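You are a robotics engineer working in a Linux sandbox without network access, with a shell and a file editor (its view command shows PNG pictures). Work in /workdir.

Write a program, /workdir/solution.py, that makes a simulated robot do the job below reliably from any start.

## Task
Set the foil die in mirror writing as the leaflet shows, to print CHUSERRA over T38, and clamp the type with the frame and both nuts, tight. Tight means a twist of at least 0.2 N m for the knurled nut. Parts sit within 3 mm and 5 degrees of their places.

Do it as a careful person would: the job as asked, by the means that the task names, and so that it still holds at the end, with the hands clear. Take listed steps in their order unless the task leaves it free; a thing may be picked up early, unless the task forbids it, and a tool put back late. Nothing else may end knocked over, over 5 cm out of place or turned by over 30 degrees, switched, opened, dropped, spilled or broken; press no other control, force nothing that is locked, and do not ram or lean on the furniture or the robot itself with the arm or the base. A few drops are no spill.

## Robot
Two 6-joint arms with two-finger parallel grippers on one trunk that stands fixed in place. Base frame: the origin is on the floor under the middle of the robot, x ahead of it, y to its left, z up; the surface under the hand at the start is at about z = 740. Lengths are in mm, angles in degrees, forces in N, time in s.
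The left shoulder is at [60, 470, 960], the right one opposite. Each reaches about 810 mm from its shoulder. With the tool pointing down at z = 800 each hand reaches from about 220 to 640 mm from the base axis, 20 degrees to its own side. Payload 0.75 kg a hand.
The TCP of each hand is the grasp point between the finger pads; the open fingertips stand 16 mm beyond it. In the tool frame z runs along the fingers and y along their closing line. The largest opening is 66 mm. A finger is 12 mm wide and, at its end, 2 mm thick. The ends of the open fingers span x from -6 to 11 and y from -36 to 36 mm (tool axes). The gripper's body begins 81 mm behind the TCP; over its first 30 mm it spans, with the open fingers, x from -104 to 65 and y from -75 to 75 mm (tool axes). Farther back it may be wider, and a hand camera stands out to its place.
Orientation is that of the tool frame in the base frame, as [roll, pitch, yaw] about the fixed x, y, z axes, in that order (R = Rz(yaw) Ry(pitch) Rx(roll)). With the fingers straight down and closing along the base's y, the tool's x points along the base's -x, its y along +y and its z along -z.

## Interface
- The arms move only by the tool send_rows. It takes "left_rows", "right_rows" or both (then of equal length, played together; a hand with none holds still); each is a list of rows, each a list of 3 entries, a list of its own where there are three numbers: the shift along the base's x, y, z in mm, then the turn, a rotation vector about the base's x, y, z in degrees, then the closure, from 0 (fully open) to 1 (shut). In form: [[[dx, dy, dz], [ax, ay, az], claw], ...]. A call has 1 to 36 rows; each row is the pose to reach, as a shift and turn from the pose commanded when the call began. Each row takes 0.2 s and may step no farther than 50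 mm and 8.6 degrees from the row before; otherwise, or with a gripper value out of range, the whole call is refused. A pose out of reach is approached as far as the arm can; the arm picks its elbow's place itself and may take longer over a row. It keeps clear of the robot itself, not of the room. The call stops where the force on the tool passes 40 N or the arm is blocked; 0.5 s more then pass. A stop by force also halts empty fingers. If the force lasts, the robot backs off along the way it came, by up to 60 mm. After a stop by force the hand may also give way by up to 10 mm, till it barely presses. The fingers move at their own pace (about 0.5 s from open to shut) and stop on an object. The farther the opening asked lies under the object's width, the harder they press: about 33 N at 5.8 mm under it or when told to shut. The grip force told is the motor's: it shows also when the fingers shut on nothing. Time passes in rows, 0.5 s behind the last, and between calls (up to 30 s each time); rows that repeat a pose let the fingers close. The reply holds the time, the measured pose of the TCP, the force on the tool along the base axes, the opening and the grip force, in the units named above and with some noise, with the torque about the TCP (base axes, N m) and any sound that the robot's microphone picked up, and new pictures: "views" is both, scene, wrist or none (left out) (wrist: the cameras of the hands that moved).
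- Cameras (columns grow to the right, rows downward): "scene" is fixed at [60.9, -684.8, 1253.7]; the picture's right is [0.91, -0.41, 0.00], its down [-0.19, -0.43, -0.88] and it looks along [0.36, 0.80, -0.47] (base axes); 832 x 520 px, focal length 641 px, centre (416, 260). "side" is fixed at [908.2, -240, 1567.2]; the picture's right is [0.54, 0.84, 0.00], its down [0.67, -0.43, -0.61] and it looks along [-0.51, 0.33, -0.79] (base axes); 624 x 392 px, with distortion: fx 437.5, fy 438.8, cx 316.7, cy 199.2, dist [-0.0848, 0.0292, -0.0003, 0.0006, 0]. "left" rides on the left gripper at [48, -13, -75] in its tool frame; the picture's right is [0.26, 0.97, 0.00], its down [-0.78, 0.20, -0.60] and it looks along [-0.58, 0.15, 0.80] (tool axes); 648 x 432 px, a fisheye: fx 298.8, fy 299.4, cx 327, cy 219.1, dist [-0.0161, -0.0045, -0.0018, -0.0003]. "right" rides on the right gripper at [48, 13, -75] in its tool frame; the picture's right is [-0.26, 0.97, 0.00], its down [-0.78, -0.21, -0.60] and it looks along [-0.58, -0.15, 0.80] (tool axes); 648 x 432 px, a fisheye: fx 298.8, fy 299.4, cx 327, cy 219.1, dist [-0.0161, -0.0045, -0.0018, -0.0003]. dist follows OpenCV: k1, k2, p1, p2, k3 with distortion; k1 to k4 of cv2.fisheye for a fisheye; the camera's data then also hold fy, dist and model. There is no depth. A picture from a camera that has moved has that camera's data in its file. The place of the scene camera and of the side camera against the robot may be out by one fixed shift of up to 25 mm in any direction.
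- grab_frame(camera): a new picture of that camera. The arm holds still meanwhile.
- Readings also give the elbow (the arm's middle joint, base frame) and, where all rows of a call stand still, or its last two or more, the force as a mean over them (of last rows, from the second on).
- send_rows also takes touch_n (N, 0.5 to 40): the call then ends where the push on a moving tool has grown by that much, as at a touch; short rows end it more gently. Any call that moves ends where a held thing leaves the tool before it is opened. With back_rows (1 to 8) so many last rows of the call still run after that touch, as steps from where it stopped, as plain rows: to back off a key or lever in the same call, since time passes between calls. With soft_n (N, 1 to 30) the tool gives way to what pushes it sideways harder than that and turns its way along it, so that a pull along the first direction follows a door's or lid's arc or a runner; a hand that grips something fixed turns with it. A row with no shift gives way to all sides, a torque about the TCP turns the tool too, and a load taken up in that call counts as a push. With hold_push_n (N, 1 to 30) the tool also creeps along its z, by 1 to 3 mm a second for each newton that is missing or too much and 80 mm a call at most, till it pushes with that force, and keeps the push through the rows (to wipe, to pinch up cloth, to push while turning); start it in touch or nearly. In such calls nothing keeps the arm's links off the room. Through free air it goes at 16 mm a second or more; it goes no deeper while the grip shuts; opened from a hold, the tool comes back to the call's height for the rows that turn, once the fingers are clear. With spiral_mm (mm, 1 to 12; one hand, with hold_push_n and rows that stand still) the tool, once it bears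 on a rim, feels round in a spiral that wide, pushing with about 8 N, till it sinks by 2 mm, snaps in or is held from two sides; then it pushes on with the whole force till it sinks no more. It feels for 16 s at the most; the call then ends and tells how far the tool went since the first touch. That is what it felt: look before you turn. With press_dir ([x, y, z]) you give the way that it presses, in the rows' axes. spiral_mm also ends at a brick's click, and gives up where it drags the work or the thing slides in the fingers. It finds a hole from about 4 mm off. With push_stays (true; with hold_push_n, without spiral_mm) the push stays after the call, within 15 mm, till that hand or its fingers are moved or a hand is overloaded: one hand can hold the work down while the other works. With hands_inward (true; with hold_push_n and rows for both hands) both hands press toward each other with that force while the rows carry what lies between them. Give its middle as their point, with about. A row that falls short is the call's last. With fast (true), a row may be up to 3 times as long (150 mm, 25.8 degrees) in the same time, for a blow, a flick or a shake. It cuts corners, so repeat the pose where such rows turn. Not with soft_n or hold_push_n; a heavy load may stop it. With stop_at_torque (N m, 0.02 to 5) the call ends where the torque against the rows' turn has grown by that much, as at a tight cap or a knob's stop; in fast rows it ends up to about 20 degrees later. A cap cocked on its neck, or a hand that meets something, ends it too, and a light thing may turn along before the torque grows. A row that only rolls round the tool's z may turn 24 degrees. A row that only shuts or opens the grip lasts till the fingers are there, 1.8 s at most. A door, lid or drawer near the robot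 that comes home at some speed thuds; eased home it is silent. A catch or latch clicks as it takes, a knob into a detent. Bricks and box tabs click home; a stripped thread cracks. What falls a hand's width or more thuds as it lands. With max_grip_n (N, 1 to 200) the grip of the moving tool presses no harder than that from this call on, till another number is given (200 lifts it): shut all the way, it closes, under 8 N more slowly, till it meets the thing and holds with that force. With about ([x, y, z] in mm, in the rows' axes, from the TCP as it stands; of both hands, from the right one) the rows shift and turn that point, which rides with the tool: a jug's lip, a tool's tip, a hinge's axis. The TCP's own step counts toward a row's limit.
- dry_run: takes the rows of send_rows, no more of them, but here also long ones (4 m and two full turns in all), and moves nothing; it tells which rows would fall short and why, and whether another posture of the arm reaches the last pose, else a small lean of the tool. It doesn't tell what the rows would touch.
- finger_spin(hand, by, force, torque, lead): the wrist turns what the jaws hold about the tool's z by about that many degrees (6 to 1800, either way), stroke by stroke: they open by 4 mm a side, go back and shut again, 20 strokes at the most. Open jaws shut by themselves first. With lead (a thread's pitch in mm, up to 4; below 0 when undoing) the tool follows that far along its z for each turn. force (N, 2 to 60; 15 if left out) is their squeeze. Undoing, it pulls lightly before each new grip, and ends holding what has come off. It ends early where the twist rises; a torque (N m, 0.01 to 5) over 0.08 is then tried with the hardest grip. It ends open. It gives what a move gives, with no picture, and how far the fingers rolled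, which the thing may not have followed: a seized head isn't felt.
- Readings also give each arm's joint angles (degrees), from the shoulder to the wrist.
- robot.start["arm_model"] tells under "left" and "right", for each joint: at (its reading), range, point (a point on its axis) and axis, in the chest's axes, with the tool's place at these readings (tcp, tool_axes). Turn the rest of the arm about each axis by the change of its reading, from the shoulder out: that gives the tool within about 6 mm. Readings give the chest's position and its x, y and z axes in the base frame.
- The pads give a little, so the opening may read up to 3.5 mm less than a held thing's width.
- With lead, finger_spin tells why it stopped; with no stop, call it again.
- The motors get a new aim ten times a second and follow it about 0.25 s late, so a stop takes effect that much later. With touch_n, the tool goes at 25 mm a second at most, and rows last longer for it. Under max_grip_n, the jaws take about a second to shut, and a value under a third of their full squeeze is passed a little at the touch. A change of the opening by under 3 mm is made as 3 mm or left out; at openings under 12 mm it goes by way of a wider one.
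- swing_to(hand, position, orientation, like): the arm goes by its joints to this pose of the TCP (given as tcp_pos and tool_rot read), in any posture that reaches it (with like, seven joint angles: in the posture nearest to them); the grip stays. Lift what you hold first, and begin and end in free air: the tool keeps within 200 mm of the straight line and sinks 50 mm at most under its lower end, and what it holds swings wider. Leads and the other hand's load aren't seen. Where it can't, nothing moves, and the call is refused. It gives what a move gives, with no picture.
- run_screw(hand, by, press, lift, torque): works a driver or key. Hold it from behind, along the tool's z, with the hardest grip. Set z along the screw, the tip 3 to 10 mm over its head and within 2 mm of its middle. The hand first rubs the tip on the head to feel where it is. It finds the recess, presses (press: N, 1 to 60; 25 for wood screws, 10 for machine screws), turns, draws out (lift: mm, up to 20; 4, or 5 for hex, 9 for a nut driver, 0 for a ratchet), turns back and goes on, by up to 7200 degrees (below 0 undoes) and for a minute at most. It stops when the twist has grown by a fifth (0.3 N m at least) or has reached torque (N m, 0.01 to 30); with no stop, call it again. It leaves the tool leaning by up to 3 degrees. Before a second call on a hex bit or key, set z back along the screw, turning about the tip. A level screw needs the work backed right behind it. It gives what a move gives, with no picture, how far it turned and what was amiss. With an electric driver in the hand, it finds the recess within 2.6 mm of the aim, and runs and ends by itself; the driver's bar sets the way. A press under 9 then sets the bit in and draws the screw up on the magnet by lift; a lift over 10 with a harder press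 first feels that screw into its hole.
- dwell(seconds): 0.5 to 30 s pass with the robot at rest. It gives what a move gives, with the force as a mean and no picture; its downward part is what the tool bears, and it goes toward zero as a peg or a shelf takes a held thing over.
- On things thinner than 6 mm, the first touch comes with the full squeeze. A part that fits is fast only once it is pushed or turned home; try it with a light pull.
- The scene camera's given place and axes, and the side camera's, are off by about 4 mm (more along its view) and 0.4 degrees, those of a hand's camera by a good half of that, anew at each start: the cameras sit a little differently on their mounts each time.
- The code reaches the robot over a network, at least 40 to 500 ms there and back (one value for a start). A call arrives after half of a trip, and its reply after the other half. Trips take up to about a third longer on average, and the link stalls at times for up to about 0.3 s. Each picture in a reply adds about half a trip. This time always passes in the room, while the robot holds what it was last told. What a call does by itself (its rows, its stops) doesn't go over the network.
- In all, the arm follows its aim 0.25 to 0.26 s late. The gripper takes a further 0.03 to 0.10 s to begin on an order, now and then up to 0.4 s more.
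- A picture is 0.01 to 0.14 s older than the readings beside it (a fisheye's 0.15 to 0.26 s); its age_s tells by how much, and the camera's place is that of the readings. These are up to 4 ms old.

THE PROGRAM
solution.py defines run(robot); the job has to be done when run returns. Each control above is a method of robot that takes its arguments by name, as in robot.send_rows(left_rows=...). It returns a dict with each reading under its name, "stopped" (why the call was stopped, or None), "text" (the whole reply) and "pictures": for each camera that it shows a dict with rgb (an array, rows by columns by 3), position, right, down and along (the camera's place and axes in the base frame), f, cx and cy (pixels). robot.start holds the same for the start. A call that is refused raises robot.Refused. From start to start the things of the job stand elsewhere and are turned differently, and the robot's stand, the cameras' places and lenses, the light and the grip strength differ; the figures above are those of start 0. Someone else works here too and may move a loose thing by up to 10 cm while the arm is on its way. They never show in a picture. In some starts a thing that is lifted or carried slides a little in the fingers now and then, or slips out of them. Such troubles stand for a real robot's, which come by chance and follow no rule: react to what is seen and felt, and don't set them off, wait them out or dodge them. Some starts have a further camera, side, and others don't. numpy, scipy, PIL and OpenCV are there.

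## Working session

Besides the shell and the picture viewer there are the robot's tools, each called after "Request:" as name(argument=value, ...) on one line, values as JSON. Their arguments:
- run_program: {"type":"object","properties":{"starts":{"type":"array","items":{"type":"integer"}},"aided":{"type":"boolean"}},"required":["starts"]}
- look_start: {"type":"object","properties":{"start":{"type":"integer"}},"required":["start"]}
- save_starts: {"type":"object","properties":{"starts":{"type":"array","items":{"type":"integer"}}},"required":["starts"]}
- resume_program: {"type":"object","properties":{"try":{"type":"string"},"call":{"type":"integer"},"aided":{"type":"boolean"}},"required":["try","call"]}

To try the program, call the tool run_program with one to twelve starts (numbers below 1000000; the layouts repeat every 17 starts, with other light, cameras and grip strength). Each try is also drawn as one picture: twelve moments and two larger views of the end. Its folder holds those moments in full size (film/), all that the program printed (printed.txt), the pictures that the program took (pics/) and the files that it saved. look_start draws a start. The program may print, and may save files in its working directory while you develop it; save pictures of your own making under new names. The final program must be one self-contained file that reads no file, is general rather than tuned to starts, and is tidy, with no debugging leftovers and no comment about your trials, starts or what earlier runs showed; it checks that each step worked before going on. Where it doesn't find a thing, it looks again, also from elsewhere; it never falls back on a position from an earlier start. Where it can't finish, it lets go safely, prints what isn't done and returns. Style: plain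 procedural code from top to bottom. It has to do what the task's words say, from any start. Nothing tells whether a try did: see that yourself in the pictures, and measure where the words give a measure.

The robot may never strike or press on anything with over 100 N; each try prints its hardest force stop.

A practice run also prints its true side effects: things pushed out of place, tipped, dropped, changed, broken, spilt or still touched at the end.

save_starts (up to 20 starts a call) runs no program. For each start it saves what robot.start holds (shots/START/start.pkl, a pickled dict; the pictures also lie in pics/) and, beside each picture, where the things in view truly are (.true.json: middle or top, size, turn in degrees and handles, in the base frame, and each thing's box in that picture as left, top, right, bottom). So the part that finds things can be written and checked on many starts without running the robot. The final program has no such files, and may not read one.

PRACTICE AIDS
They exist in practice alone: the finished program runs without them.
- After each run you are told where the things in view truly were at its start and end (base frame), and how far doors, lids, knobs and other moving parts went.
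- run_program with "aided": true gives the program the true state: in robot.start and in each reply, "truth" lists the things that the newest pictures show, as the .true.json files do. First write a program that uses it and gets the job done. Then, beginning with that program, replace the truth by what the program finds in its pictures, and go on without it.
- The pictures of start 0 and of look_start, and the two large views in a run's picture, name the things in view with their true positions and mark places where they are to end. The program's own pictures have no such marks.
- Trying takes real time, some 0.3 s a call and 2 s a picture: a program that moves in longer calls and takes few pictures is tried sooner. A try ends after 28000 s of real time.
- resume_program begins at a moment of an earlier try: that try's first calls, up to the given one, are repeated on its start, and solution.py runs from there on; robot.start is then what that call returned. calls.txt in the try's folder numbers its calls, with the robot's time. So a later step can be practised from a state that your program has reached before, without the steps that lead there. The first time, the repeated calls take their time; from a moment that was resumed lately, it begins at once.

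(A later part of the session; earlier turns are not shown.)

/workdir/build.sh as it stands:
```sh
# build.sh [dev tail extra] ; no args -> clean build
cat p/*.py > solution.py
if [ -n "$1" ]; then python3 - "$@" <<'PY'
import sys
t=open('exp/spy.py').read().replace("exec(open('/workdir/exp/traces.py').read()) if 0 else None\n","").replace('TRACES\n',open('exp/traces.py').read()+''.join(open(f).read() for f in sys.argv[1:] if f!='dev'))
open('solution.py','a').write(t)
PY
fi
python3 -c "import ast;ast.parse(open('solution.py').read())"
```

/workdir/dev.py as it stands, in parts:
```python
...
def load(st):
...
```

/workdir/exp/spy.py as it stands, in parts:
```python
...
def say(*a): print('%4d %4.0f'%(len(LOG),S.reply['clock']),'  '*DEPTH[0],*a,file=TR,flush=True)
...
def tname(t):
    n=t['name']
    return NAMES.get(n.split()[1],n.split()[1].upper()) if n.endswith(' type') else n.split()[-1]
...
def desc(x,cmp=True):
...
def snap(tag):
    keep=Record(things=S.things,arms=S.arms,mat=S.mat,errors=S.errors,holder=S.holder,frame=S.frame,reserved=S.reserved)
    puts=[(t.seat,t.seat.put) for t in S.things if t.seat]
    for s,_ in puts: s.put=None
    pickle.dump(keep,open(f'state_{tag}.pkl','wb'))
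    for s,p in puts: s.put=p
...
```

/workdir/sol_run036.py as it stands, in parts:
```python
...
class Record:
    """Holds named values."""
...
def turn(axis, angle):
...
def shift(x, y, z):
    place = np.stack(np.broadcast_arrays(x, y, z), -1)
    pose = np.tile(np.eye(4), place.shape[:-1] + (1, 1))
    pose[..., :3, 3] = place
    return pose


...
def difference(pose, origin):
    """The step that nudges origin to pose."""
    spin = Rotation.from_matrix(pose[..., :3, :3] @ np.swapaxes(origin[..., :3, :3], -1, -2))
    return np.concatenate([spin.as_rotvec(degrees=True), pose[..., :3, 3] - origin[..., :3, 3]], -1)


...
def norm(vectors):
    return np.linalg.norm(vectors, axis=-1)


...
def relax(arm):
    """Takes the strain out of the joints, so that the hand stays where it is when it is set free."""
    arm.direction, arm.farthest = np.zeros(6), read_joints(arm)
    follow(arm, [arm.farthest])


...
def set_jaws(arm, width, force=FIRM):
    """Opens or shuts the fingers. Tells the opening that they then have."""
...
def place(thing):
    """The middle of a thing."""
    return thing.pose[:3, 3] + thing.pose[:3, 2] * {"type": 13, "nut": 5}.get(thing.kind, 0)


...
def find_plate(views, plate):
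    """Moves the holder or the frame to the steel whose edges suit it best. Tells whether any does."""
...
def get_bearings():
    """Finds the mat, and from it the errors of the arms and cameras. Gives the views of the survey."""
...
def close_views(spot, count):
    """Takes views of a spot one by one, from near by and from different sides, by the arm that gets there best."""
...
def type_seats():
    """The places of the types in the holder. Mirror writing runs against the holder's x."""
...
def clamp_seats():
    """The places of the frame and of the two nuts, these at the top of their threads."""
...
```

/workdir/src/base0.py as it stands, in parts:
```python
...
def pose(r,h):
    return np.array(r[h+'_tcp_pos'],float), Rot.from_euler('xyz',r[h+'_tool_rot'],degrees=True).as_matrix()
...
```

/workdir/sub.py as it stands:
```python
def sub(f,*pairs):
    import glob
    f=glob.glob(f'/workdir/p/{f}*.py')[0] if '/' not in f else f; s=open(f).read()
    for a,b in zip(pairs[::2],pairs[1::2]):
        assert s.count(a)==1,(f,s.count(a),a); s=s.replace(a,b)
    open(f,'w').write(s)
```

Request:
resume_program(try="036_start119", call=504, aided=true)

```text
start 119: the program ran to its end; ended at 1750 s after 1 calls; force stops 1, the hardest at 40 N; side effects: ft nut is still touched; picture: runs/037_start119/film.png
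truly, at the start (base frame, mm): type holder middle [499.0, 26.0, 768.0], turned 73.0 degrees; letter c type middle [402.0, -249.0, 762.0], turned 116.0 degrees; letter h type middle [331.0, 78.0, 762.0], turned -13.0 degrees; letter u type middle [441.0, 178.0, 762.0], turned -141.0 degrees; letter s type middle [329.0, 163.0, 762.0], turned -17.0 degrees; letter e type middle [367.0, 143.0, 762.0], turned 6.0 degrees; letter r type middle [334.0, 36.0, 762.0], turned 66.0 degrees; letter r type middle [360.0, 322.0, 762.0], turned 28.0 degrees; letter a type middle [495.0, -284.0, 762.0], turned 114.0 degrees; letter t type middle [359.0, -199.0, 762.0], turned 12.0 degrees; figure three type middle [364.0, 95.0, 762.0], turned -19.0 degrees; figure eight type middle [375.0, -118.0, 762.0], turned 135.0 degrees; clamp frame middle [555.0, 270.0, 752.0], turned -177.0 degrees; knurled nut middle [356.0, -53.0, 753.0], turned 12.0 degrees; knurled nut middle [332.0, -286.0, 753.0], turned 110.0 degrees; letter b type middle [357.0, 222.0, 762.0], turned -90.0 degrees
truly, at the end (base frame, mm): type holder middle [448.0, 17.0, 768.0], turned 76.0 degrees; letter c type middle [444.0, 71.0, 775.0], turned 76.0 degrees; letter h type middle [440.0, 57.0, 775.0], turned 76.0 degrees; letter u type middle [436.0, 42.0, 775.0], turned 76.0 degrees; letter s type middle [432.0, 27.0, 775.0], turned 76.0 degrees; letter e type middle [429.0, 13.0, 775.0], turned 76.0 degrees; letter r type middle [425.0, 0.0, 775.0], turned 76.0 degrees; letter r type middle [422.0, -14.0, 775.0], turned 76.0 degrees; letter a type middle [418.0, -28.0, 775.0], turned 76.0 degrees; letter t type middle [469.0, 25.0, 775.0], turned 76.0 degrees; figure three type middle [466.0, 12.0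, 775.0], turned 76.0 degrees; figure eight type middle [463.0, 0.0, 775.0], turned 76.0 degrees; clamp frame middle [447.0, 17.0, 773.0], turned 76.0 degrees; knurled nut middle [467.0, 90.0, 789.0], turned 53.0 degrees; knurled nut middle [429.0, -56.0, 789.0], turned 174.0 degrees; figure six type middle [422.0, -115.0, 762.0], turned -90.0 degrees
clock: 1748.7
left_tcp_pos: [327.4, 448.1, 951.1]
left_tool_rot: [-178.2, 0.8, -179.3]
left_force: [3.8, -0.2, 1.0]
left_mean force: [2.63, -0.08, -1.16]
left_wrist_torque: [-0.02, 0.29, -0.03]
left_grip_width: 33.0
left_finger_force: 0.0
left_joint angles: [3.4, -13.5, 0.0, 126.0, 1.9, 66.6, 3.3]
left_elbow: [48.1, 471.0, 1266.0]
right_tcp_pos: [431.2, -58.2, 802.3]
right_tool_rot: [178.7, -3.0, -76.1]
right_force: [12.5, 14.0, 4.8]
right_mean force: [-1.54, -2.48, 9.68]
right_wrist_torque: [-0.25, 0.25, -0.01]
right_grip_width: 23.0
right_finger_force: 31.7
right_joint angles: [48.6, 53.7, 0.0, 53.2, -1.8, 75.8, -54.8]
right_elbow: [243.0, -262.0, 1089.0]
right joints allow a turn about the tool's z of: [230.0, -120.0]
the right tool went since the first touch: [-0.2, -0.6, -3.3]
chest position: [-0.0, -0.1, 959.9]
chest axes: [[1.0, 0.0, 0.0002], [0.0, 1.0, 0.0], [-0.0002, 0.0, 1.0]]

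stopped in row 2 (right hand): it sank and bears again, or is held from two sides; the commanded pose is now the measured one [431.2, -58.2, 802.3] [178.7, -3.0, -76.1] 23.0 31.7 [12.5, 14.0, 4.8]
[('type holder', [448.0, 17.0, 768.0], 76.0, 0), ('knurled nut', [467.0, 90.0, 789.0], 53.0, 0), ('knurled nut', [429.0, -56.0, 789.0], 174.0, 0)]
None [431.2, -58.2, 802.3] [178.7, -3.0, -76.1] 23.0 31.5 [11.9, 13.8, 4.0]
[('type holder', [448.0, 17.0, 768.0], 76.0, 0), ('knurled nut', [467.0, 90.0, 789.0], 53.0, 0), ('knurled nut', [429.0, -56.0, 789.0], 174.0, 0)]
```

```bash
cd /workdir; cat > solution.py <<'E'
def run(robot):
    r=robot.start
    def show(r):
        print(r['stopped'], r['right_tcp_pos'], r['right_tool_rot'], r['right_grip_width'], r['right_finger_force'], r['right_force'], r['right_joint angles'])
        print([(t['name'],t['centre'],t['yaw'],t['tilt']) for t in r.get('truth') or [] if 'nut' in t['name'] or 'holder' in t['name']])
    show(r)
    show(robot.send_rows(right_rows=[[[0,0,0],[0,0,0],0.5]]*2,views='wrist'))
E
```

```text
(no output)
```

Request:
resume_program(try="036_start119", call=507, aided=true)

```text
start 119: the program ran to its end; ended at 1753 s after 1 calls; force stops 0; side effects: none; picture: runs/038_start119/film.png
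truly, at the start (base frame, mm): type holder middle [499.0, 26.0, 768.0], turned 73.0 degrees; letter c type middle [402.0, -249.0, 762.0], turned 116.0 degrees; letter h type middle [331.0, 78.0, 762.0], turned -13.0 degrees; letter u type middle [441.0, 178.0, 762.0], turned -141.0 degrees; letter s type middle [329.0, 163.0, 762.0], turned -17.0 degrees; letter e type middle [367.0, 143.0, 762.0], turned 6.0 degrees; letter r type middle [334.0, 36.0, 762.0], turned 66.0 degrees; letter r type middle [360.0, 322.0, 762.0], turned 28.0 degrees; letter a type middle [495.0, -284.0, 762.0], turned 114.0 degrees; letter t type middle [359.0, -199.0, 762.0], turned 12.0 degrees; figure three type middle [364.0, 95.0, 762.0], turned -19.0 degrees; figure eight type middle [375.0, -118.0, 762.0], turned 135.0 degrees; clamp frame middle [555.0, 270.0, 752.0], turned -177.0 degrees; knurled nut middle [356.0, -53.0, 753.0], turned 12.0 degrees; knurled nut middle [332.0, -286.0, 753.0], turned 110.0 degrees; letter b type middle [357.0, 222.0, 762.0], turned -90.0 degrees
truly, at the end (base frame, mm): type holder middle [448.0, 17.0, 768.0], turned 76.0 degrees; letter c type middle [444.0, 71.0, 775.0], turned 76.0 degrees; letter h type middle [440.0, 57.0, 775.0], turned 76.0 degrees; letter u type middle [436.0, 42.0, 775.0], turned 76.0 degrees; letter s type middle [432.0, 27.0, 775.0], turned 76.0 degrees; letter e type middle [429.0, 14.0, 775.0], turned 76.0 degrees; letter r type middle [425.0, 0.0, 775.0], turned 76.0 degrees; letter r type middle [422.0, -14.0, 775.0], turned 76.0 degrees; letter a type middle [418.0, -28.0, 775.0], turned 76.0 degrees; letter t type middle [469.0, 25.0, 775.0], turned 76.0 degrees; figure three type middle [466.0, 13.0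, 775.0], turned 76.0 degrees; figure eight type middle [463.0, 0.0, 775.0], turned 76.0 degrees; clamp frame middle [447.0, 17.0, 773.0], turned 76.0 degrees; knurled nut middle [467.0, 90.0, 789.0], turned 53.0 degrees; knurled nut middle [433.0, -52.0, 790.0], turned 159.0 degrees; figure six type middle [422.0, -115.0, 762.0], turned -90.0 degrees
None [432.6, -55.6, 806.6] [179.0, -2.6, -76.1] 33.0 0.1 [-7.0, -8.1, -0.3] [48.6, 53.8, 0.0, 52.4, -1.7, 76.3, -54.8]
[('type holder', [448.0, 17.0, 768.0], 76.0, 0), ('knurled nut', [467.0, 90.0, 789.0], 53.0, 0), ('knurled nut', [433.0, -52.0, 790.0], 159.0, 53)]
None [432.7, -55.6, 806.7] [179.0, -2.6, -76.1] 33.0 0.1 [-6.3, -6.2, -0.5] [48.6, 53.8, 0.0, 52.3, -1.7, 76.3, -54.8]
[('type holder', [448.0, 17.0, 768.0], 76.0, 0), ('knurled nut', [467.0, 90.0, 789.0], 53.0, 0), ('knurled nut', [433.0, -52.0, 790.0], 159.0, 53)]
```

```bash
cd /workdir && cat > trelax.py <<'E'
import pickle,glob,sys,numpy as np,types
np.set_printoptions(precision=1,suppress=True,linewidth=200)
class Rec: pass
types.Record=Rec
out={0:[],1:[]}
for f in sorted(glob.glob('runs/0*/log.pkl')):
    if not any(a in f.split('/')[1][:3] for a in sys.argv[1:]): continue
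    LOG=pickle.load(open(f,'rb'))[0]
    for i,(k,kw,r) in enumerate(LOG):
        if k!='send_rows' or 'max_grip_n' not in kw: continue
        arm='left' if 'left_rows' in kw else 'right'
        if abs(kw[arm+'_rows'][0][2]-0.5)>1e-3 or not 22<LOG[i-1][2][arm+'_grip_width']<27 or LOG[i-1][1].get('fast') or LOG[i-1][2][arm+'_finger_force']<15: continue
        P=lambda j:np.array(LOG[j][2][arm+'_tcp_pos'])
        sp=any('spiral_mm' in LOG[j][1] for j in (i-2,i-3))
        out[int(sp)].append(np.r_[P(i-1)-P(i-2),P(i)-P(i-1)])
for k,v in out.items():
    v=np.array(v); print('spiral',k,len(v)); print(' relax dz sorted',np.sort(v[:,2])); print(' relax lat',np.sort(np.hypot(v[:,0],v[:,1]))[-10:]); print(' open dz',np.sort(v[:,5])[[0,1,2,-3,-2,-1]],'lat',np.sort(np.hypot(v[:,3],v[:,4]))[-8:])
E
python3 trelax.py 027 029 030 031 033 034 035
cat > solution.py <<'E'
def run(robot):
    r=robot.start
    def show(r):
        print(r['stopped'], r['right_tcp_pos'], r['right_tool_rot'], r['right_grip_width'], r['right_finger_force'], r['right_force'], r['right_joint angles'])
        print([(t['name'],t['centre'],t['yaw'],t['tilt']) for t in r.get('truth') or [] if 'nut' in t['name']])
    show(r)
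    show(robot.send_rows(right_rows=[[[0,0,0],[0,0,0],0.5]]*2,views='wrist'))
    show(robot.send_rows(right_rows=[[[0,0,0],[0,0,0],0.5]]*6,views='wrist'))
    show(robot.send_rows(right_rows=[[[0,0,4*i],[0,0,0],0.5] for i in range(1,9)],views='wrist'))
E
```

```text
spiral 0 80
 relax dz sorted [-0.1 -0.1 -0.1 -0.1 -0.1  0.   0.   0.   0.   0.   0.   0.   0.   0.   0.1  0.1  0.1  0.1  0.1  0.1  0.1  0.1  0.1  0.1  0.1  0.1  0.1  0.1  0.1  0.1  0.1  0.1  0.1  0.1  0.2  0.2  0.2  0.2  0.2
  0.2  0.2  0.2  0.2  0.2  0.2  0.2  0.2  0.2  0.2  0.2  0.2  0.2  0.2  0.2  0.2  0.2  0.2  0.2  0.2  0.2  0.2  0.3  0.3  0.3  0.3  0.3  0.3  0.3  0.3  0.3  0.3  0.3  0.3  0.3  0.3  0.4  0.5  0.5
  0.7  0.9]
 relax lat [0.3 0.3 0.3 0.4 0.4 0.4 0.4 0.4 0.5 0.5]
 open dz [-1.8 -1.1 -0.4  1.   1.2  1.9] lat [0.8 0.9 0.9 0.9 0.9 0.9 1.1 1.1]
spiral 1 52
 relax dz sorted [-0.2 -0.1 -0.1  0.   0.   0.   0.1  0.1  0.1  0.1  0.1  0.1  0.1  0.2  0.2  0.2  0.2  0.2  0.2  0.2  0.2  0.2  0.2  0.3  0.4  0.4  0.4  0.4  0.5  0.5  0.5  0.6  0.8  0.9  0.9  0.9  1.3  1.3  1.4
  1.4  1.4  1.5  1.5  1.7  1.8  1.9  1.9  2.   2.2  2.5  2.7  3.7]
 relax lat [0.7 0.8 0.8 0.9 1.  1.  1.4 1.6 1.6 2.6]
 open dz [-1.4 -0.8 -0.7  2.   2.1  4.3] lat [2.5 2.6 2.8 3.3 3.4 4.7 5.  5.3]
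```

Request:
resume_program(try="036_start119", call=505, aided=true)

```text
start 119: the program ran to its end; ended at 1755 s after 3 calls; force stops 0; side effects: none; picture: runs/039_start119/film.png
truly, at the start (base frame, mm): type holder middle [499.0, 26.0, 768.0], turned 73.0 degrees; letter c type middle [402.0, -249.0, 762.0], turned 116.0 degrees; letter h type middle [331.0, 78.0, 762.0], turned -13.0 degrees; letter u type middle [441.0, 178.0, 762.0], turned -141.0 degrees; letter s type middle [329.0, 163.0, 762.0], turned -17.0 degrees; letter e type middle [367.0, 143.0, 762.0], turned 6.0 degrees; letter r type middle [334.0, 36.0, 762.0], turned 66.0 degrees; letter r type middle [360.0, 322.0, 762.0], turned 28.0 degrees; letter a type middle [495.0, -284.0, 762.0], turned 114.0 degrees; letter t type middle [359.0, -199.0, 762.0], turned 12.0 degrees; figure three type middle [364.0, 95.0, 762.0], turned -19.0 degrees; figure eight type middle [375.0, -118.0, 762.0], turned 135.0 degrees; clamp frame middle [555.0, 270.0, 752.0], turned -177.0 degrees; knurled nut middle [356.0, -53.0, 753.0], turned 12.0 degrees; knurled nut middle [332.0, -286.0, 753.0], turned 110.0 degrees; letter b type middle [357.0, 222.0, 762.0], turned -90.0 degrees
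truly, at the end (base frame, mm): type holder middle [448.0, 17.0, 768.0], turned 76.0 degrees; letter c type middle [444.0, 71.0, 775.0], turned 76.0 degrees; letter h type middle [440.0, 57.0, 775.0], turned 76.0 degrees; letter u type middle [436.0, 42.0, 775.0], turned 76.0 degrees; letter s type middle [432.0, 27.0, 775.0], turned 76.0 degrees; letter e type middle [429.0, 13.0, 775.0], turned 76.0 degrees; letter r type middle [425.0, 0.0, 775.0], turned 76.0 degrees; letter r type middle [422.0, -14.0, 775.0], turned 76.0 degrees; letter a type middle [418.0, -28.0, 775.0], turned 76.0 degrees; letter t type middle [469.0, 25.0, 775.0], turned 76.0 degrees; figure three type middle [466.0, 12.0, 775.0], turned 76.0 degrees; figure eight type middle [463.0, 0.0, 775.0], turned 76.0 degrees; clamp frame middle [447.0, 17.0, 773.0], turned 76.0 degrees; knurled nut middle [467.0, 90.0, 789.0], turned 53.0 degrees; knurled nut middle [429.0, -56.0, 789.0], turned 173.0 degrees; figure six type middle [422.0, -115.0, 762.0], turned -90.0 degrees
None [431.2, -58.2, 802.3] [178.7, -3.0, -76.1] 23.0 31.8 [11.9, 12.9, 4.4] [48.6, 53.7, 0.0, 53.3, -1.8, 75.8, -54.8]
[('knurled nut', [467.0, 90.0, 789.0], 53.0, 0), ('knurled nut', [429.0, -56.0, 789.0], 174.0, 0)]
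None [431.0, -58.2, 801.5] [178.7, -2.9, -76.1] 33.0 0.1 [10.4, 11.4, 1.0] [48.6, 53.7, 0.0, 53.5, -1.8, 75.5, -54.8]
[('knurled nut', [467.0, 90.0, 789.0], 53.0, 0), ('knurled nut', [429.0, -56.0, 789.0], 174.0, 0)]
None [430.8, -58.4, 801.3] [178.7, -3.0, -76.1] 33.0 0.0 [8.7, 9.0, 0.6] [48.6, 53.7, 0.0, 53.6, -1.8, 75.5, -54.8]
[('knurled nut', [467.0, 90.0, 789.0], 53.0, 0), ('knurled nut', [429.0, -56.0, 789.0], 174.0, 0)]
None [428.2, -62.3, 814.6] [177.2, -4.1, -76.1] 33.0 0.0 [-1.0, -1.5, -8.5] [48.6, 53.1, 0.0, 52.1, -1.9, 79.4, -54.9]
[('knurled nut', [467.0, 90.0, 789.0], 53.0, 0), ('knurled nut', [429.0, -56.0, 789.0], 173.0, 0)]
```

```bash
cd /workdir && python3 - <<'E'
from sub import sub
sub('75','''    relax(arm)
    set_jaws(arm, jaws)
    arm.load, tool''','''    if not arm.astray:
        relax(arm)
    set_jaws(arm, jaws)
    arm.load, tool''')
E
sed -n 199,242p p/55_find.py; sed -n 262,308p p/55_find.py; sed -n 1,46p p/80_holder.py;  sed -n 52,86p p/80_holder.py
```

```text
def find_body(views, spot, further_views):
    """The type or nut, standing, lying or leaning on the mat's edge, that suits the brass at a spot best."""
    local = apply(inverse(S.mat.pose), spot[None])[0]
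    beyond = np.abs(local[:2]) - MAT_SIZE / 2
    outward = S.mat.pose[:3, beyond.argmax()] * np.sign(local[beyond.argmax()])
    leaning = nudged(np.eye(4), np.r_[np.cross([0, 0, 1], outward) * 28, 0, 0, 0])
    yaws = turn(Z, np.arange(0, 360, 20))
    postures = [("type", yaws[:9], 0), ("type", yaws @ turn(Y, 90), 0), ("type", yaws @ turn(X, 102.5), 0),
                ("type", yaws[:9] @ turn(X, 180), 0), ("nut", yaws[:1], 0), ("nut", yaws[:9] @ turn(X, 90), 0)]
    if abs(beyond.max() - 4) < 22:
        postures += [("type", leaning @ yaws[:9], 1), ("nut", leaning[None], 1)]
    x, y = grid(np.arange(-9, 10, 4.5), np.arange(-9, 10, 4.5))
    found = []
    for kind, turns, tipped in postures:
        shape, middle = (TYPE_SHAPES[None], 13) if kind == "type" else (NUT_SHAPE, 5)
        on_ground = lambda poses: rested(poses @ shift(0, 0, -middle), shape.points[::3])
        rate = lambda poses: covered(views, kind, on_ground(poses))[0] - 1e4 * tipped * (lean(poses) < 18)
        poses = (shift(spot[0] + x, spot[1] + y, spot[2])[:, None] @ turns).reshape(-1, 4, 4)
        pose = on_ground(bred(poses, rate, [6 * tipped, 6 * tipped, 9, 2, 2], 6)[None])
        (area,), (cover,) = covered(views, kind, pose)
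        found.append((area, Record(kind=kind, shape=shape, pose=pose[0], glyph=None, seat=None, examined=False,
                                   tipped=tipped, cover=cover)))
    found = sorted(found, key=lambda entry: -entry[0])
    rivals = []
    for area, body in found:
        if area > 0.8 * found[0][0] and found[0][1].cover > 0.45:
            settle(body, views)
            if body.kind == "type":
                read_face(body, further_views)
            rivals.append((area / 1000 + settle(body, views) + 0.1 * bool(body.glyph) - 0.04 * body.tipped, body))
    return best_of(rivals, (0, None))[1]


def levelled(pose, height):
    return shift(pose[0, 3], pose[1, 3], height) @ turn(Z, heading(pose))


def settle(body, views):
    """Refines the pose of a type or nut that stands or lies still. The mat's edge tips it clearly or not at all."""
    if body.tipped and lean(body.pose) < 15:
        body.tipped, body.pose = False, levelled(body.pose, ground(place(body)[None])[0])
    return refit(body, views[:3], FREE if body.tipped else [0.01, 0.01, 8, 3, 3, 0.2], (4, 3, 2, 2), pivot=place(body))



def read_face(body, views):
    """Names a type by its face, if the views show that clearly."""
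    top = apply(body.pose, np.array([[0, 0, TYPE_HEIGHT]]))[0]
    clarity = lambda view: unit(view.pose[:3, 3] - top) @ body.pose[:3, 2] / norm(view.pose[:3, 3] - top)
    facing = [view for view in views_of(views, top - [0, 0, 3], 9) if unit(view.pose[:3, 3] - top) @ body.pose[:3, 2] > 0.55]
    readings = [match_face(body.pose, view, WIDTHS) for view in sorted(facing, key=clarity)[-2:]]
    score, lead, glyph, pose = best_of(readings, (0, 0, None, None))
    if score > 0.8 and lead > 0.03:
        body.glyph, body.shape, body.pose = glyph, TYPE_SHAPES[glyph], pose


def brass_spots(views):
    """Places where all views agree that there is brass, the clearest first."""
    spots, fixtures = [], chart_heights(fixed_solids())
    for height in (TABLE + 7, MAT + 7, MAT + 20, MAT + 31):
        brass, points, weights = top_view(views, "solid", height, 2)
        brass = np.minimum(brass, top_view(views, "brass", height, 2)[0] + 0.9)
        brass = cv2.GaussianBlur(brass * (weights > 0.1) - np.float32(weights <= 0.1), (0, 0), 2)
        possible = (np.abs(height - 15 - ground(points)) < 15) & (mapped(fixtures, points) < height)
        peaks = (brass == cv2.dilate(brass, np.ones((9, 9)))) & (brass > 0.3) & possible
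        spots += zip(brass[peaks], points[peaks])
    return [spot for _, spot in sorted(spots, key=lambda entry: -entry[0])]


def explained(spot, views):
    """Whether the brass seen at a spot belongs to things that are known."""
    bodies = of_kind("type", "nut")
    behind = [any(norm(np.cross(place(body) - spot, unit(view.pose[:3, 3] - spot))) < 15 for body in bodies) for view in views]
    return all(behind) or any(norm((place(body) - spot)[:2]) < 17 for body in bodies)


def find_bodies(views, wanted=lambda spot: True):
    """Adds the types and nuts that the views show and that are not yet known, and gives them."""
    count = len(S.things)
    for view in views:
        mark_solids(view)
    for spot in filter(wanted, brass_spots(views)):
        shown = views_of(views, spot, 4, of_kind("holder") if ground(spot[None])[0] <= MAT else ())
        body = None if not shown or explained(spot, shown) else find_body(shown, spot, views)
        if body and not [other for other in near(body, 13) if other.kind in ("type", "nut")]:
            S.things.append(body)
    return S.things[count:]


# ---------------------------------------------------------------- the holder

STUDS = np.array([(STUD_X, 0, 31), (-STUD_X, 0, 31)])
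SPARES = ("6", "B", "O")


def movable():
    return [thing for thing in loose("type", "nut", "frame") if thing.glyph not in SPARES]


def see_holder(view, spot, twist=4):
    """Finds the holder's pose as this arm has to reckon with it near a spot, about which it may have turned."""
    set_pose(S.holder, levelled(S.holder.pose, MAT))
    known = S.holder.pose
    poses = [known, slid(S.holder, view, spot, twist)]
    if refit_from(poses, S.holder, [view], [0.2, 0.2, 2, 3, 3, 1.5], (9, 6, 4, 2.5, 2, 2), 0.08, pivot=spot) < 0.5:
        set_pose(S.holder, known)
        raise Mishap("the holder is not where it was")


def stud_reach(poses):
    """How far the nearer arm has to reach to stand upright over the worse of the two studs."""
    wrists = apply(poses, STUDS) + (HAND - PAD[2]) * UP
    return np.min([norm(wrists - arm.shoulder - arm.error[6:]) for arm in S.arms], 0).max(-1)


def way_of_holder(targets):
    """Poses that the holder passes on its way to some targets."""
    step = difference(targets, S.holder.pose)
    return np.stack([shift(*(step[:, 3:] * share).T) @ S.holder.pose @ turn(Z, step[:, 2] * share) for share in (0.25, 0.5, 0.75, 1)], 1)


def gap_to_plate(thing, ways):
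    """How near the holder, or the somewhat smaller frame, comes to a thing on each of some ways."""
    points = apply(inverse(ways), apply(thing.pose, thing.shape.points[::9]))
    return norm(np.maximum(np.abs(points[..., :2]) - HOLDER_SHAPE.points.max(0)[:2], 0)).min((1, 2))


def holder_target():
    """The nearest place on the mat where the arms reach both studs, with the least in the way. It slides hardest lengthwise."""
    x, y, yaw = grid(np.arange(-200, 61, 10), np.arange(-200, 201, 10), np.arange(-30, 31, 10))
    poses = shift(x, y, 0) @ levelled(S.holder.pose, MAT) @ turn(Z, yaw)
    overhang = lambda points: (np.abs(apply(inverse(S.mat.pose) @ poses, points)[..., :2]) - MAT_SIZE / 2).max((1, 2))
    poses = poses[(overhang(STUDS) < -12) & (overhang(np.zeros((1, 3))) < -20) & (stud_reach(poses) < REACH - 16)]
    if not len(poses):
        raise Unfinished("no place where the holder is in reach")
        cost += np.maximum(30 - gap, 0) * 20 if thing.glyph in SPARES else 25 * (gap < 16)
    return poses[cost.argmin()]


def drag(end, step):
    """Slides one end of the holder over the mat by its stud, with the fingers closing along the way if they can."""
    stud = apply(S.holder.pose, STUDS)[end]
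    yaw, tilt = grid(np.arange(0, 360, 15), np.arange(-45, 46, 5))
    grips = turn(Z, yaw) @ DOWN @ turn(Y, tilt) @ shift(*-PAD)
    cost = (efforts(shift(*stud) @ grips, 22, room_without()) + efforts(shift(*stud + 1.4 * step) @ grips, 22, room_without(S.holder))
            - np.tile(np.abs(grips[:, :3, 1] @ unit(step)), 2))
    if np.isinf(cost.min()):
        raise Unfinished("the holder's studs are out of reach")
    arm, grip = easiest(cost, grips)
    set_jaws(arm, 22)
    view = look(arm, overlook(arm, shift(*stud) @ grip))
    see_holder(view, stud)
    if not clear_up([view], around(stud + step, 110)):
        if close_on(arm, shift(*apply(S.holder.pose, STUDS)[end]) @ grip, 8.4):
            set_pose(S.holder, shift(*pull(arm, step, 4)) @ S.holder.pose)
        see_holder(let_go(arm, 22), apply(S.holder.pose, STUDS)[end], 20)


def way_is_clear(plate, way):
    """Tells whether a plate can slide through some poses. If not, it moves one thing out of their way."""
    S.reserved = list(apply(way, rectangle(102, -52, 52, HOLDER_TOP)[:, 0]))
    in_the_way = [thing for thing in movable() if thing is not plate and gap_to_plate(thing, way[None])[0] < 16]
    if in_the_way:
        advance(in_the_way[0], None)
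    return not in_the_way


def rake_frame():
    """Draws the frame towards an arm, with the shut fingers in the higher of its windows."""
    yaw, tilt = grid(np.arange(0, 360, 15), np.arange(-40, 41, 5))
```

```bash
cd /workdir && cat p/50_edges.py; sed -n 96,135p p/45_shapes.py; grep -n "steel" p/40_camera.py; cat exp/traces.py
```

```text
# ---------------------------------------------------------------- fitting shapes to the edges in pictures

def hidden(eye, points, thing):
    back = inverse(thing.pose)
    eye, points = apply(back, eye[None]), apply(back, points)
    reach = norm(points - eye)[:, None]
    ray = (points - eye)[:, None] / reach[..., None] + 1e-9
    first, second = (thing.shape.boxes[:, 0] + 0.03 - eye) / ray, (thing.shape.boxes[:, 1] - 0.03 - eye) / ray
    enter, leave = np.minimum(first, second).max(2), np.maximum(first, second).min(2)
    return ((enter < leave) & (leave > 0) & (enter < reach - 0.02)).any(1)


def edge_offsets(view, spots, normals, reach):
    """How far along each normal the picture has an edge, and how clear it is."""
    steps = np.arange(-reach - 1, reach + 1.1, 0.5)
    beside = normals[:, ::-1] * [1.5, -1.5]
    profile = sample(light(view), np.array([spots - beside, spots, spots + beside])[:, :, None] + normals[:, None] * steps[:, None]).mean(0)
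    slope = norm(profile[:, 2:] - profile[:, :-2])
    before, middle, after, steps = slope[:, :-2], slope[:, 1:-1], slope[:, 2:], steps[2:-2]
    contrast = (middle >= before) * (middle > after) * middle / (norm(profile[:, 2:-2]) + 0.01) ** 0.55
    best = (np.minimum(contrast, 0.1 + contrast / 10) * np.exp(-(steps / reach) ** 2)).argmax(1)
    pick = np.arange(len(best)), best
    offset = steps[best] + (before - after)[pick] / np.minimum(before - 2 * middle + after, -1e-9)[pick] / 4
    return offset, np.clip(contrast[pick] / 0.05 - 0.35, 0, 1)


def visible_edges(view, thing, others):
    """The visible edge points of a thing, their edges' numbers and normals in the picture, and the pixels per mm across these."""
    eye, points = view.pose[:3, 3], apply(thing.pose, thing.shape.points)
    seen = np.flatnonzero((sample(view.clear, project(view, points)) > 0.99) & (norm(points - eye) < 420))
    for other in [thing] + others:
        seen = seen[~hidden(eye, points[seen], other)]
    points, along = points[seen], thing.shape.along[seen] @ thing.pose[:3, :3].T
    slopes = np.stack([project(view, points + axis * 0.1) - project(view, points) for axis in np.eye(3)], 1) * 10
    normals = unit(np.einsum("ni,nij->nj", along, slopes))[:, ::-1] * [-1, 1]
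    return points, thing.shape.which[seen], normals, np.einsum("nij,nj->ni", slopes, normals)


def edge_misses(view, thing, others, reach):
    """Visible edge points of a thing, with the pixels by which they miss the picture's edges, their slopes and their weights."""
    points, which, normals, slopes = visible_edges(view, thing, others)
    spots = project(view, points)
    offsets, weights = edge_offsets(view, spots, normals, reach)
    if reach < 3:
        apart = spots[:, None] - spots
        crowded = ((np.abs(np.sum(apart * normals[:, None], 2)) < 2.5) & (norm(apart) < 5.5)
                   & (np.abs(normals @ normals.T) > 0.93) & (np.abs(which[:, None] - which) > 1))
        points, offsets, slopes, weights = (values[~crowded.any(1)] for values in (points, offsets, slopes, weights))
    return points, offsets, slopes, weights


def scan(view, things, others, motions):
    """Of many motions, the one that lays the things' edges on the clearest edges in the picture."""
    found = [visible_edges(view, thing, others + things) for thing in things]
    points, _, normals, _ = (np.concatenate(column) for column in zip(*found))
    every = len(points) // 400 + 1
    points, normals, scores = points[::every], 1.5 * normals[::every], []
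    shade = cv2.GaussianBlur(np.sqrt(light(view)), (0, 0), 0.7)
    for some in np.array_split(motions, len(motions) // 500 + 1):
        spots = project(view, apply(some, points))
        contrast = norm(sample(shade, spots + normals) - sample(shade, spots - normals)) * sample(view.clear, spots)
        scores.append(np.sqrt(np.minimum(contrast, 0.25)).sum(1))
    return motions[np.concatenate(scores).argmax()]


def fit(views, things, spread, reaches=(6, 4, 2.5, 2, 2), others=(), axes=np.eye(4), pivot=None):
    """The rigid motion that lays the things' edges on the pictures' edges, and the share of edge points that then agree.

    spread gives the likely turn about and shift along the given axes; the turn is about the pivot.
    """
    pivot = things[0].pose[:3, 3] if pivot is None else pivot
    frame = np.kron(np.eye(2), axes[:3, :3])
    prior = frame @ np.diag(1 / np.square(spread, dtype=float)) @ frame.T
    step, motion = np.zeros(6), np.eye(4)
    for reach in reaches:
        moved = [Record(shape=thing.shape, pose=motion @ thing.pose) for thing in things]
        found = [edge_misses(view, thing, [other for other in moved if other is not thing] + list(others), reach)
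                 for view in views for thing in moved]
        points, misses, slopes, weights = (np.concatenate(column) for column in zip(*found))
        slopes = np.c_[np.radians(np.cross(points - pivot - step[3:], slopes)), slopes]
        change = np.zeros(6)
        for _ in range(5):
            trust = weights / (1 + ((misses - slopes @ change) * 4 / reach) ** 2) * 4 / reach**2 * min(60 / (weights.sum() + 1), 1)
            change = np.linalg.solve(slopes.T * trust @ slopes + prior, slopes.T * trust @ misses - prior @ step)
        step += change
        motion = nudged(shift(*pivot), step) @ shift(*-pivot)
    return motion, np.sum(weights * (np.abs(misses - slopes @ change) < 1)) / max(len(weights), 20)


def plate_boxes(x, y, long_x, short_x, near, far, z0, z1):
    """The boxes that make up a plate with a long and a short opening."""
    return ([(-x, y0, z0, x, y1, z1) for y0, y1 in ((far, y), (-near, near), (-y, -far))]
            + [(side * end, 0, z0, side * x, row * y, z1) for side in (1, -1) for end, row in ((long_x, 1), (short_x, -1))])


MAT_SHAPE = new_shape([block(118, -320, 320, TABLE - MAT, 0)], [(-118, -320, TABLE - MAT, 118, 320, 0)], 8)
HOLDER_SHAPE = new_shape(
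    [block(92.3, -40, 40, 0, HOLDER_TOP), block(59, 5.4, 30.6, POCKET_FLOOR, HOLDER_TOP),
     block(20.5, -30.6, -5.4, POCKET_FLOOR, HOLDER_TOP)],
    plate_boxes(92.3, 40, 59, 20.5, 5.4, 30.6, 0, HOLDER_TOP) + [(-92.3, -40, 0, 92.3, 40, POCKET_FLOOR)]
    + [(x - 4, -4, 0, x + 4, 4, STUD_TOP) for x in (-STUD_X, STUD_X)], 3)
FRAME_SHAPE = new_shape(
    [block(90, -30, 30, 0, 8), block(59.7, 9.2, 26.8, 0, 8), block(21.3, -26.8, -9.2, 0, 8),
     circle(STUD_X, 8, 4.6), circle(-STUD_X, 8, 4.6)], plate_boxes(90, 30, 59.7, 21.3, 9.2, 26.8, 0, 8), 3)
NUT_SHAPE = new_shape([circle(0, 10, 13, 32), circle(0, 0, 13, 32), circle(0, 10, 4)],
                      [(-x, -y, 0, x, y, 10) for x, y in ((12.4, 3.4), (11.1, 6.4), (9.1, 9.1), (6.4, 11.1), (3.4, 12.4))], 3)
TYPE_SHAPES = {glyph: type_shape(glyph) for glyph in [*WIDTHS, None]}


def type_skin():
    """Patches of a type's surface: their middles, and their normals as long as their areas."""
    patches = []
    for low, high in np.array([[(-7, -12, 0), (7, 12, FOOT_HEIGHT)], [(-7, -8, FOOT_HEIGHT), (7, 8, TYPE_HEIGHT - 0.5)]]):
        for axis in np.eye(3):
            cells = np.maximum(np.round((high - low) * (1 - axis) / 4), 1)
            middles = np.stack(grid(*[(np.arange(count) + 0.5) / count for count in cells]), 1)
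            area = np.prod(((high - low) / cells)[axis == 0])
            patches += [np.r_[low + (high - low) * (middle + axis * side / 2), axis * side * area]
                        for middle in middles for side in (-1, 1)]
    patches = np.array(patches)
    return patches[(np.abs(patches[:, 2] - FOOT_HEIGHT) > 0.1) | (np.abs(patches[:, 1]) > 8)]


def nut_skin():
    patches = []
    for x, y, _ in circle(0, 0, 1)[:, 0]:
        patches += [(13 * x, 13 * y, z, 17 * x, 17 * y, 0) for z in (1.7, 5, 8.3)]
        patches += [(radius * x, radius * y, 10, 0, 0, 1.2 * radius) for radius in (5.5, 8.5, 11.5)]
    return np.array(patches)
107:    view.steel = np.float16(np.clip(np.minimum(-blue - 0.12, 0.43 + blue - 2 * yellow) / 0.05, -1, 1) * lit)
for n in ('examine','search','find_again','put_down','seat_type','seat_frame','seat_nut','drag','recover','advance','locate','adjust_type','take_stock','feel_in','rake_frame','plan_clearing'): trace(n,True)
trace('find_bodies',post=lambda r,*a:desc(a[0][-3:])+desc(r))
trace('plan_move',post=lambda r,*a:desc(r))
trace('still_there',post=lambda r,t,v:f'{r} {desc(v)} {desc(t)}')
trace('pick',post=lambda r,t,p:f'{r} width {opening(p.arm)}')
trace('land',post=lambda r,arm,pose,*a:f'miss {tool_pose(arm)[:3,3]-pose[:3,3]}')
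trace('see_load',post=lambda r,arm,v:f'{desc(v)} {desc(arm.load)} hold {arm.hold[:3,3]}')
_rf=refit_from; SHARE=[0]
def refit_from(*a,**k):
    SHARE[0]=_rf(*a,**k); return SHARE[0]
_sh=see_holder
def see_holder(v,*a):
    try: _sh(v,*a)
    finally:
        if not hasattr(v,'told') or SHARE[0]<.6: say('see_holder',desc(v),desc(S.holder),f's{SHARE[0]:.2f}'); v.told=1
trace('find_plate',post=lambda r,v,p:f'{r} {desc(p)}')
_fs=face_sights; SIGHTS=[]
def face_sights(t,views):
    SIGHTS.clear()
    for s in _fs(t,views): SIGHTS.append(s); yield s
trace('check_type',post=lambda r,t,*v:f'{t.glyph} {r} '+(f'{offset(t):.1f}' if r else ('CROOKED ' if t.seat else '')+desc(t))+' '+' '.join(f'{a}/{np.round(b*10).astype(int)}' for a,b in SIGHTS))
trace('height_on_studs',post=lambda r,t,v,l:f'{t.kind} {r:.1f} likely {l} s{SHARE[0]:.2f} {desc(v)} {desc(t)}')
_ih=in_holder; LASTIH=[0]
def in_holder(arm):
    r=_ih(arm)
    if LASTIH[0]!=len(LOG): say('in_holder ->',desc(r)); LASTIH[0]=len(LOG)
    return r
trace('stroke',post=lambda r,arm,span,l:f'{r:.2f} q5 {read_joints(arm)[5]:.0f}/{span} w {opening(arm)} f {S.reply[arm.name+"_finger_force"]} at {(inverse(S.holder.pose)@tool_pose(arm)@shift(0,0,14))[:3,3]}')
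trace('turn_nut',post=lambda r,s,w:f'{s.name} {w} {r}')
trace('holder_target',post=lambda r:f'{desc(r)} yaw {heading(r):.0f} from {desc(S.holder)} mat {desc(S.mat.pose)} {heading(S.mat.pose):.1f}')
_ps=persist
def persist(what,*a):
    say('=====',what); 
    try: _ps(what,*a)
    finally: snap(str(len(LOG)))
```

```bash
cd /workdir && sed -n 136,152p p/45_shapes.py; sed -n 88,110p p/40_camera.py; python3 - <<'E'
import json,glob
# map picture numbers to calls for 111: print calls near the frame drop
L=open('runs/036_start111/calls.txt').read().split('\n')
print(' '.join(f"{l.split()[0]}:{l.split()[1]}{'S' if 'swing' in l else ''}" for l in L[470:560]))
import pickle,types
types.Record=type('R',(),{})
LOG=pickle.load(open('runs/035_start63/log.pkl','rb'))[0]
print([r['truth'][:2] for k,kw,r in LOG if r.get('truth')][10])
E
cat tsum.sh tr.sh; ls runs/035_start6[3-6]/state_* | tr '\n' ' ' | sed 's/runs\/035_//g;s/state_//g;s/.pkl//g'
```

```text
def in_rows(points, width):
    """Which points of the holder or the frame lie in one of the two rows, taken to be so wide."""
    x, y = points[..., 0], points[..., 1]
    return (np.abs(np.abs(y) - ROW_Y) < width / 2) & (np.abs(x) < np.where(y > 0, 61, 23))


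def frame_skin():
    patches = np.stack(grid(np.linspace(-86, 86, 21), [-28.4, -22, -14, -6, 0, 6, 14, 22, 28.4], 8, 0, 0, 55), 1)
    return patches[~in_rows(patches, 18)]


SKINS = {"type": type_skin(), "nut": nut_skin(), "frame": frame_skin()}


    """The hand camera's picture in the last reply, with its colours sorted out."""
    picture = S.reply["pictures"][arm.name]
    q = read_joints(arm)
    view = Record(arm=arm, q=q, opening=opening(arm), pose=true_pose(arm, q) @ arm.mount, rgb=picture["rgb"],
                  focal=np.array([picture["f"], picture["fy"]]), centre=np.array([picture["cx"], picture["cy"]]),
                  lens=picture["dist"])
    view.clear = clear_of_fingers(view, margin)
    smooth = cv2.GaussianBlur(view.rgb.astype(np.float32), (0, 0), 0.8)
    red, green, blue = np.moveaxis(np.log(smooth + 6), -1, 0)
    blue, yellow, bright = blue - red, green - (blue + red) / 2, smooth.mean(-1)
    lit = view.clear & (bright > 40)
    counts, levels = np.histogram(blue[lit], np.arange(-0.1, 0.9, 0.02))
    counts = np.convolve(counts, np.ones(3), "same")
    mat = lit & (blue > levels[np.flatnonzero(counts >= counts.max() / 4)[-1]] - 0.08)
    if mat.sum() > 4000 and np.median(blue[mat]) > arm.mat_colour[0] - 0.12:
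        arm.mat_colour = np.median(blue[mat]), np.median(yellow[mat])
    blue, yellow = blue - arm.mat_colour[0], yellow - arm.mat_colour[1]
    view.blue, view.bright = np.float16(blue), np.uint8(bright)
    view.brass = np.float16(np.clip((yellow - 0.085 - np.clip(bright - 200, 0, 30) / 700) / 0.04, -1, 1))
    view.steel = np.float16(np.clip(np.minimum(-blue - 0.12, 0.43 + blue - 2 * yellow) / 0.05, -1, 1) * lit)
    return view


471:1661.0 472:1663.6 473:1669.8 474:1671.5 475:1675.9 476:1681.2 477:1684.9 478:1689.2 479:1692.8 480:1695.5 481:1696.6 482:1699.4 483:1701.2 484:1704.4 485:1705.4S 486:1710.9 487:1715.3 488:1720.7 489:1727.2 490:1729.0 491:1729.9S 492:1733.2 493:1735.7 494:1743.3 495:1750.7 496:1752.4 497:1755.0 498:1761.3 499:1763.0 500:1767.4 501:1772.8 502:1776.5 503:1780.6 504:1784.3 505:1788.0 506:1790.7 507:1791.9 508:1794.8 509:1801.1 510:1802.5 511:1804.3 512:1805.3S 513:1811.0 514:1813.5 515:1818.1 516:1823.5 517:1830.1 518:1835.1 519:1837.5 520:1840.9 521:1845.3 522:1847.1 523:1849.7 524:1852.0 525:1854.2 526:1862.0 527:1865.5 528:1867.9 529:1870.5 530:1872.5 531:1873.9 532:1878.5 533:1879.3S 534:1882.4 535:1884.7 536:1887.7 537:1891.9 538:1893.5 539:1896.1 540:1898.3 541:1899.8 542:1907.7 543:1911.0 544:1913.2 545:1916.0 546:1917.8 547:1930.1 548:1936.5 549:1938.8 550:1946.5 551:1950.6 552:1957.6 553:1964.1 554:1965.8 555:1970.2 556:1975.8 557:1982.7 558:1984.3 559:1988.7 560:1994.4
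[{'name': 'type holder', 'centre': [505.0, 40.0, 768.0], 'size': [185.0, 80.0, 40.0], 'yaw': 112.0, 'tilt': 0, 'foot_top_z': [748.0, 788.0]}, {'name': 'letter c type', 'centre': [502.0, -252.0, 762.0], 'size': [14.0, 24.0, 28.0], 'yaw': 133.0, 'tilt': 0, 'foot_top_z': [748.0, 776.0]}]
# tsum.sh NNN: summary of a dev batch
R=$(ls runs | grep ^$1); python3 tend.py $R | grep -v before | sed -E "s, +, ,g"
for r in $R; do echo "== $r $(head -3 runs/$r/printed.txt) done=$(grep -c DONE runs/$r/trace.txt) $(grep -E "stroke ->|turn_nut" runs/$r/trace.txt | awk '/stroke/{s=$5} /turn_nut.* 0.3 /{printf "%s ",s}')"; grep -E "STOPPED|SHORT|raises" runs/$r/trace.txt | grep -vE "advance raises|it sank|STOPPED.*held thing" | sed -E 's/ +/ /g; s/stopped in row//' | cut -c1-110; done
# tr.sh run from to [width]: condensed trace
grep -vE "find_bodies -> \[v[0-9]*\]\[\]|land ->|in_holder|find_plates \[" runs/$1/trace.txt | sed -E 's/ +/ /g; s/\[ /[/g; s/ \]/]/g' | awk -v a=$2 -v b=$3 '$1>=a && $1<=b' | cut -c1-${4:-150}
start63/1004 start63/1017 start63/1031 start63/151 start63/174 start63/194 start63/213 start63/243 start63/264 start63/282 start63/305 start63/326 start63/350 start63/374 start63/393 start63/503 start63/537 start63/588 start63/786 start63/961 start63/972 start64/100 start64/157 start64/181 start64/203 start64/228 start64/250 start64/286 start64/305 start64/322 start64/359 start64/38 start64/452 start64/477 start64/511 start64/63 start64/705 start64/884 start64/902 start64/926 start64/944 start64/959 start65/119 start65/136 start65/153 start65/176 start65/193 start65/280 start65/309 start65/332 start65/368 start65/393 start65/413 start65/42 start65/454 start65/61 start65/649 start65/826 start65/83 start65/846 start65/890 start65/902 start65/913 start66/119 start66/149 start66/168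 start66/188 start66/210 start66/242 start66/265 start66/286 start66/308 start66/330 start66/41 start66/428 start66/450 start66/483 start66/673 start66/82 start66/850 start66/866 start66/897 start66/914 start66/926 
```

```bash
cd /workdir && cat > exp/x_clean.py <<'E'
# resume from a clean run: calibrate anew, take the things from the truth
ALL={}
def tpose(t,h): return shift(t['centre'][0],t['centre'][1],t['centre'][2]-h)@turn(Z,t['yaw'])
def from_truth():
    S.reply=S.robot.send_rows(left_rows=[[[0,0,10*i],[0,0,0],0] for i in range(1,9)],right_rows=[[[0,0,0],[0,0,0],0]]*8,views='both')
    views=get_bearings()
    T=[]
    for k,kw,r in LOG[::-1]:
        for t in r.get('truth') or []:
            if not any(u['name']==t['name'] and norm(np.subtract(u['centre'],t['centre']))<5 for u in T): T.append(t)
    types=type_seats(); frame,*nuts=clamp_seats()
    h=next(t for t in T if tname(t)=='holder'); S.holder.pose=tpose(h,20); S.things=[S.holder]
    types=type_seats()
    for t in T:
        n=tname(t)
        if n=='frame':
            S.frame.pose=tpose(t,4); S.things.append(S.frame)
            if np.abs(difference(S.frame.pose,S.holder.pose@frame.pose)).max()<3: S.frame.seat=frame
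        elif n=='nut' or t['name'].endswith(' type'):
            b=Record(kind='nut' if n=='nut' else 'type',glyph=None if n=='nut' else n,shape=NUT_SHAPE if n=='nut' else TYPE_SHAPES[n],pose=tpose(t,5 if n=='nut' else 14),seat=None,examined=False,tipped=False)
            for s in types+nuts:
                if s.kind==b.kind and norm((S.holder.pose@s.pose-b.pose)[:3,3])<3.5 and t['tilt']<5: b.seat=s
            S.things.append(b)
            if t['tilt']>5: ODD.append(b)
    say('things',desc(S.things))
    return types,frame,nuts
ODD=[]
E
cat > exp/x_go.py <<'E'
def do_job():
    types,frame,nuts=from_truth()
    snap('a')
    p=place(S.frame); say('frame at',p)
    for d in ((0,0,0),(-15,10,0)):
        vs=list(close_views(np.r_[p[:2],MAT]+d+70*UP,3)); say(desc(vs))
    say(find_plate(vs,S.frame))
E
bash build.sh dev exp/x_clean.py exp/x_go.py
```

```text
(no output)
```

Request:
resume_program(try="036_start111", call=512, aided=true)

```text
start 111: the program ran to its end; ended at 1961 s after 43 calls; force stops 0; side effects: none; picture: runs/040_start111/film.png
truly, at the start (base frame, mm): type holder middle [487.0, 80.0, 768.0], turned -90.0 degrees; letter c type middle [462.0, -210.0, 762.0], turned 141.0 degrees; letter h type middle [417.0, 238.0, 762.0], turned -96.0 degrees; letter u type middle [381.0, -122.0, 762.0], turned 10.0 degrees; letter s type middle [572.0, 207.0, 762.0], turned -23.0 degrees; letter e type middle [416.0, 128.0, 762.0], turned 2.0 degrees; letter r type middle [515.0, -263.0, 747.0], turned -152.0 degrees; letter r type middle [581.0, 398.0, 762.0], turned 100.0 degrees; letter a type middle [583.0, -60.0, 762.0], turned -26.0 degrees; letter t type middle [420.0, 35.0, 762.0], turned 151.0 degrees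; figure three type middle [421.0, 354.0, 762.0], turned 85.0 degrees; figure eight type middle [587.0, -261.0, 746.0], turned -33.0 degrees; clamp frame middle [601.0, 307.0, 752.0], turned -22.0 degrees; knurled nut middle [378.0, 122.0, 753.0], turned -160.0 degrees; knurled nut middle [472.0, -254.0, 745.0], turned 173.0 degrees; letter b type middle [407.0, 272.0, 762.0], turned -90.0 degrees
truly, at the end (base frame, mm): type holder middle [447.0, 97.0, 768.0], turned -122.0 degrees; letter c type middle [435.0, 44.0, 775.0], turned -122.0 degrees; letter h type middle [443.0, 57.0, 775.0], turned -122.0 degrees; letter u type middle [451.0, 69.0, 775.0], turned -122.0 degrees; letter s type middle [458.0, 81.0, 775.0], turned -122.0 degrees; letter e type middle [465.0, 92.0, 775.0], turned -122.0 degrees; letter r type middle [480.0, 116.0, 775.0], turned -122.0 degrees; letter r type middle [473.0, 104.0, 775.0], turned -122.0 degrees; letter a type middle [489.0, 131.0, 775.0], turned -122.0 degrees; letter t type middle [424.0, 95.0, 775.0], turned -122.0 degrees; figure three type middle [431.0, 106.0, 775.0], turned -122.0 degrees; figure eight type middle [438.0, 117.0, 775.0], turned -122.0 degrees; clamp frame middle [487.0, 85.0, 775.0], turned -122.0 degrees; knurled nut middle [378.0, 122.0, 753.0], turned -160.0 degrees; knurled nut middle [472.0, -254.0, 745.0], turned 173.0 degrees; letter o type middle [472.0, 319.0, 762.0], turned -90.0 degrees
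```

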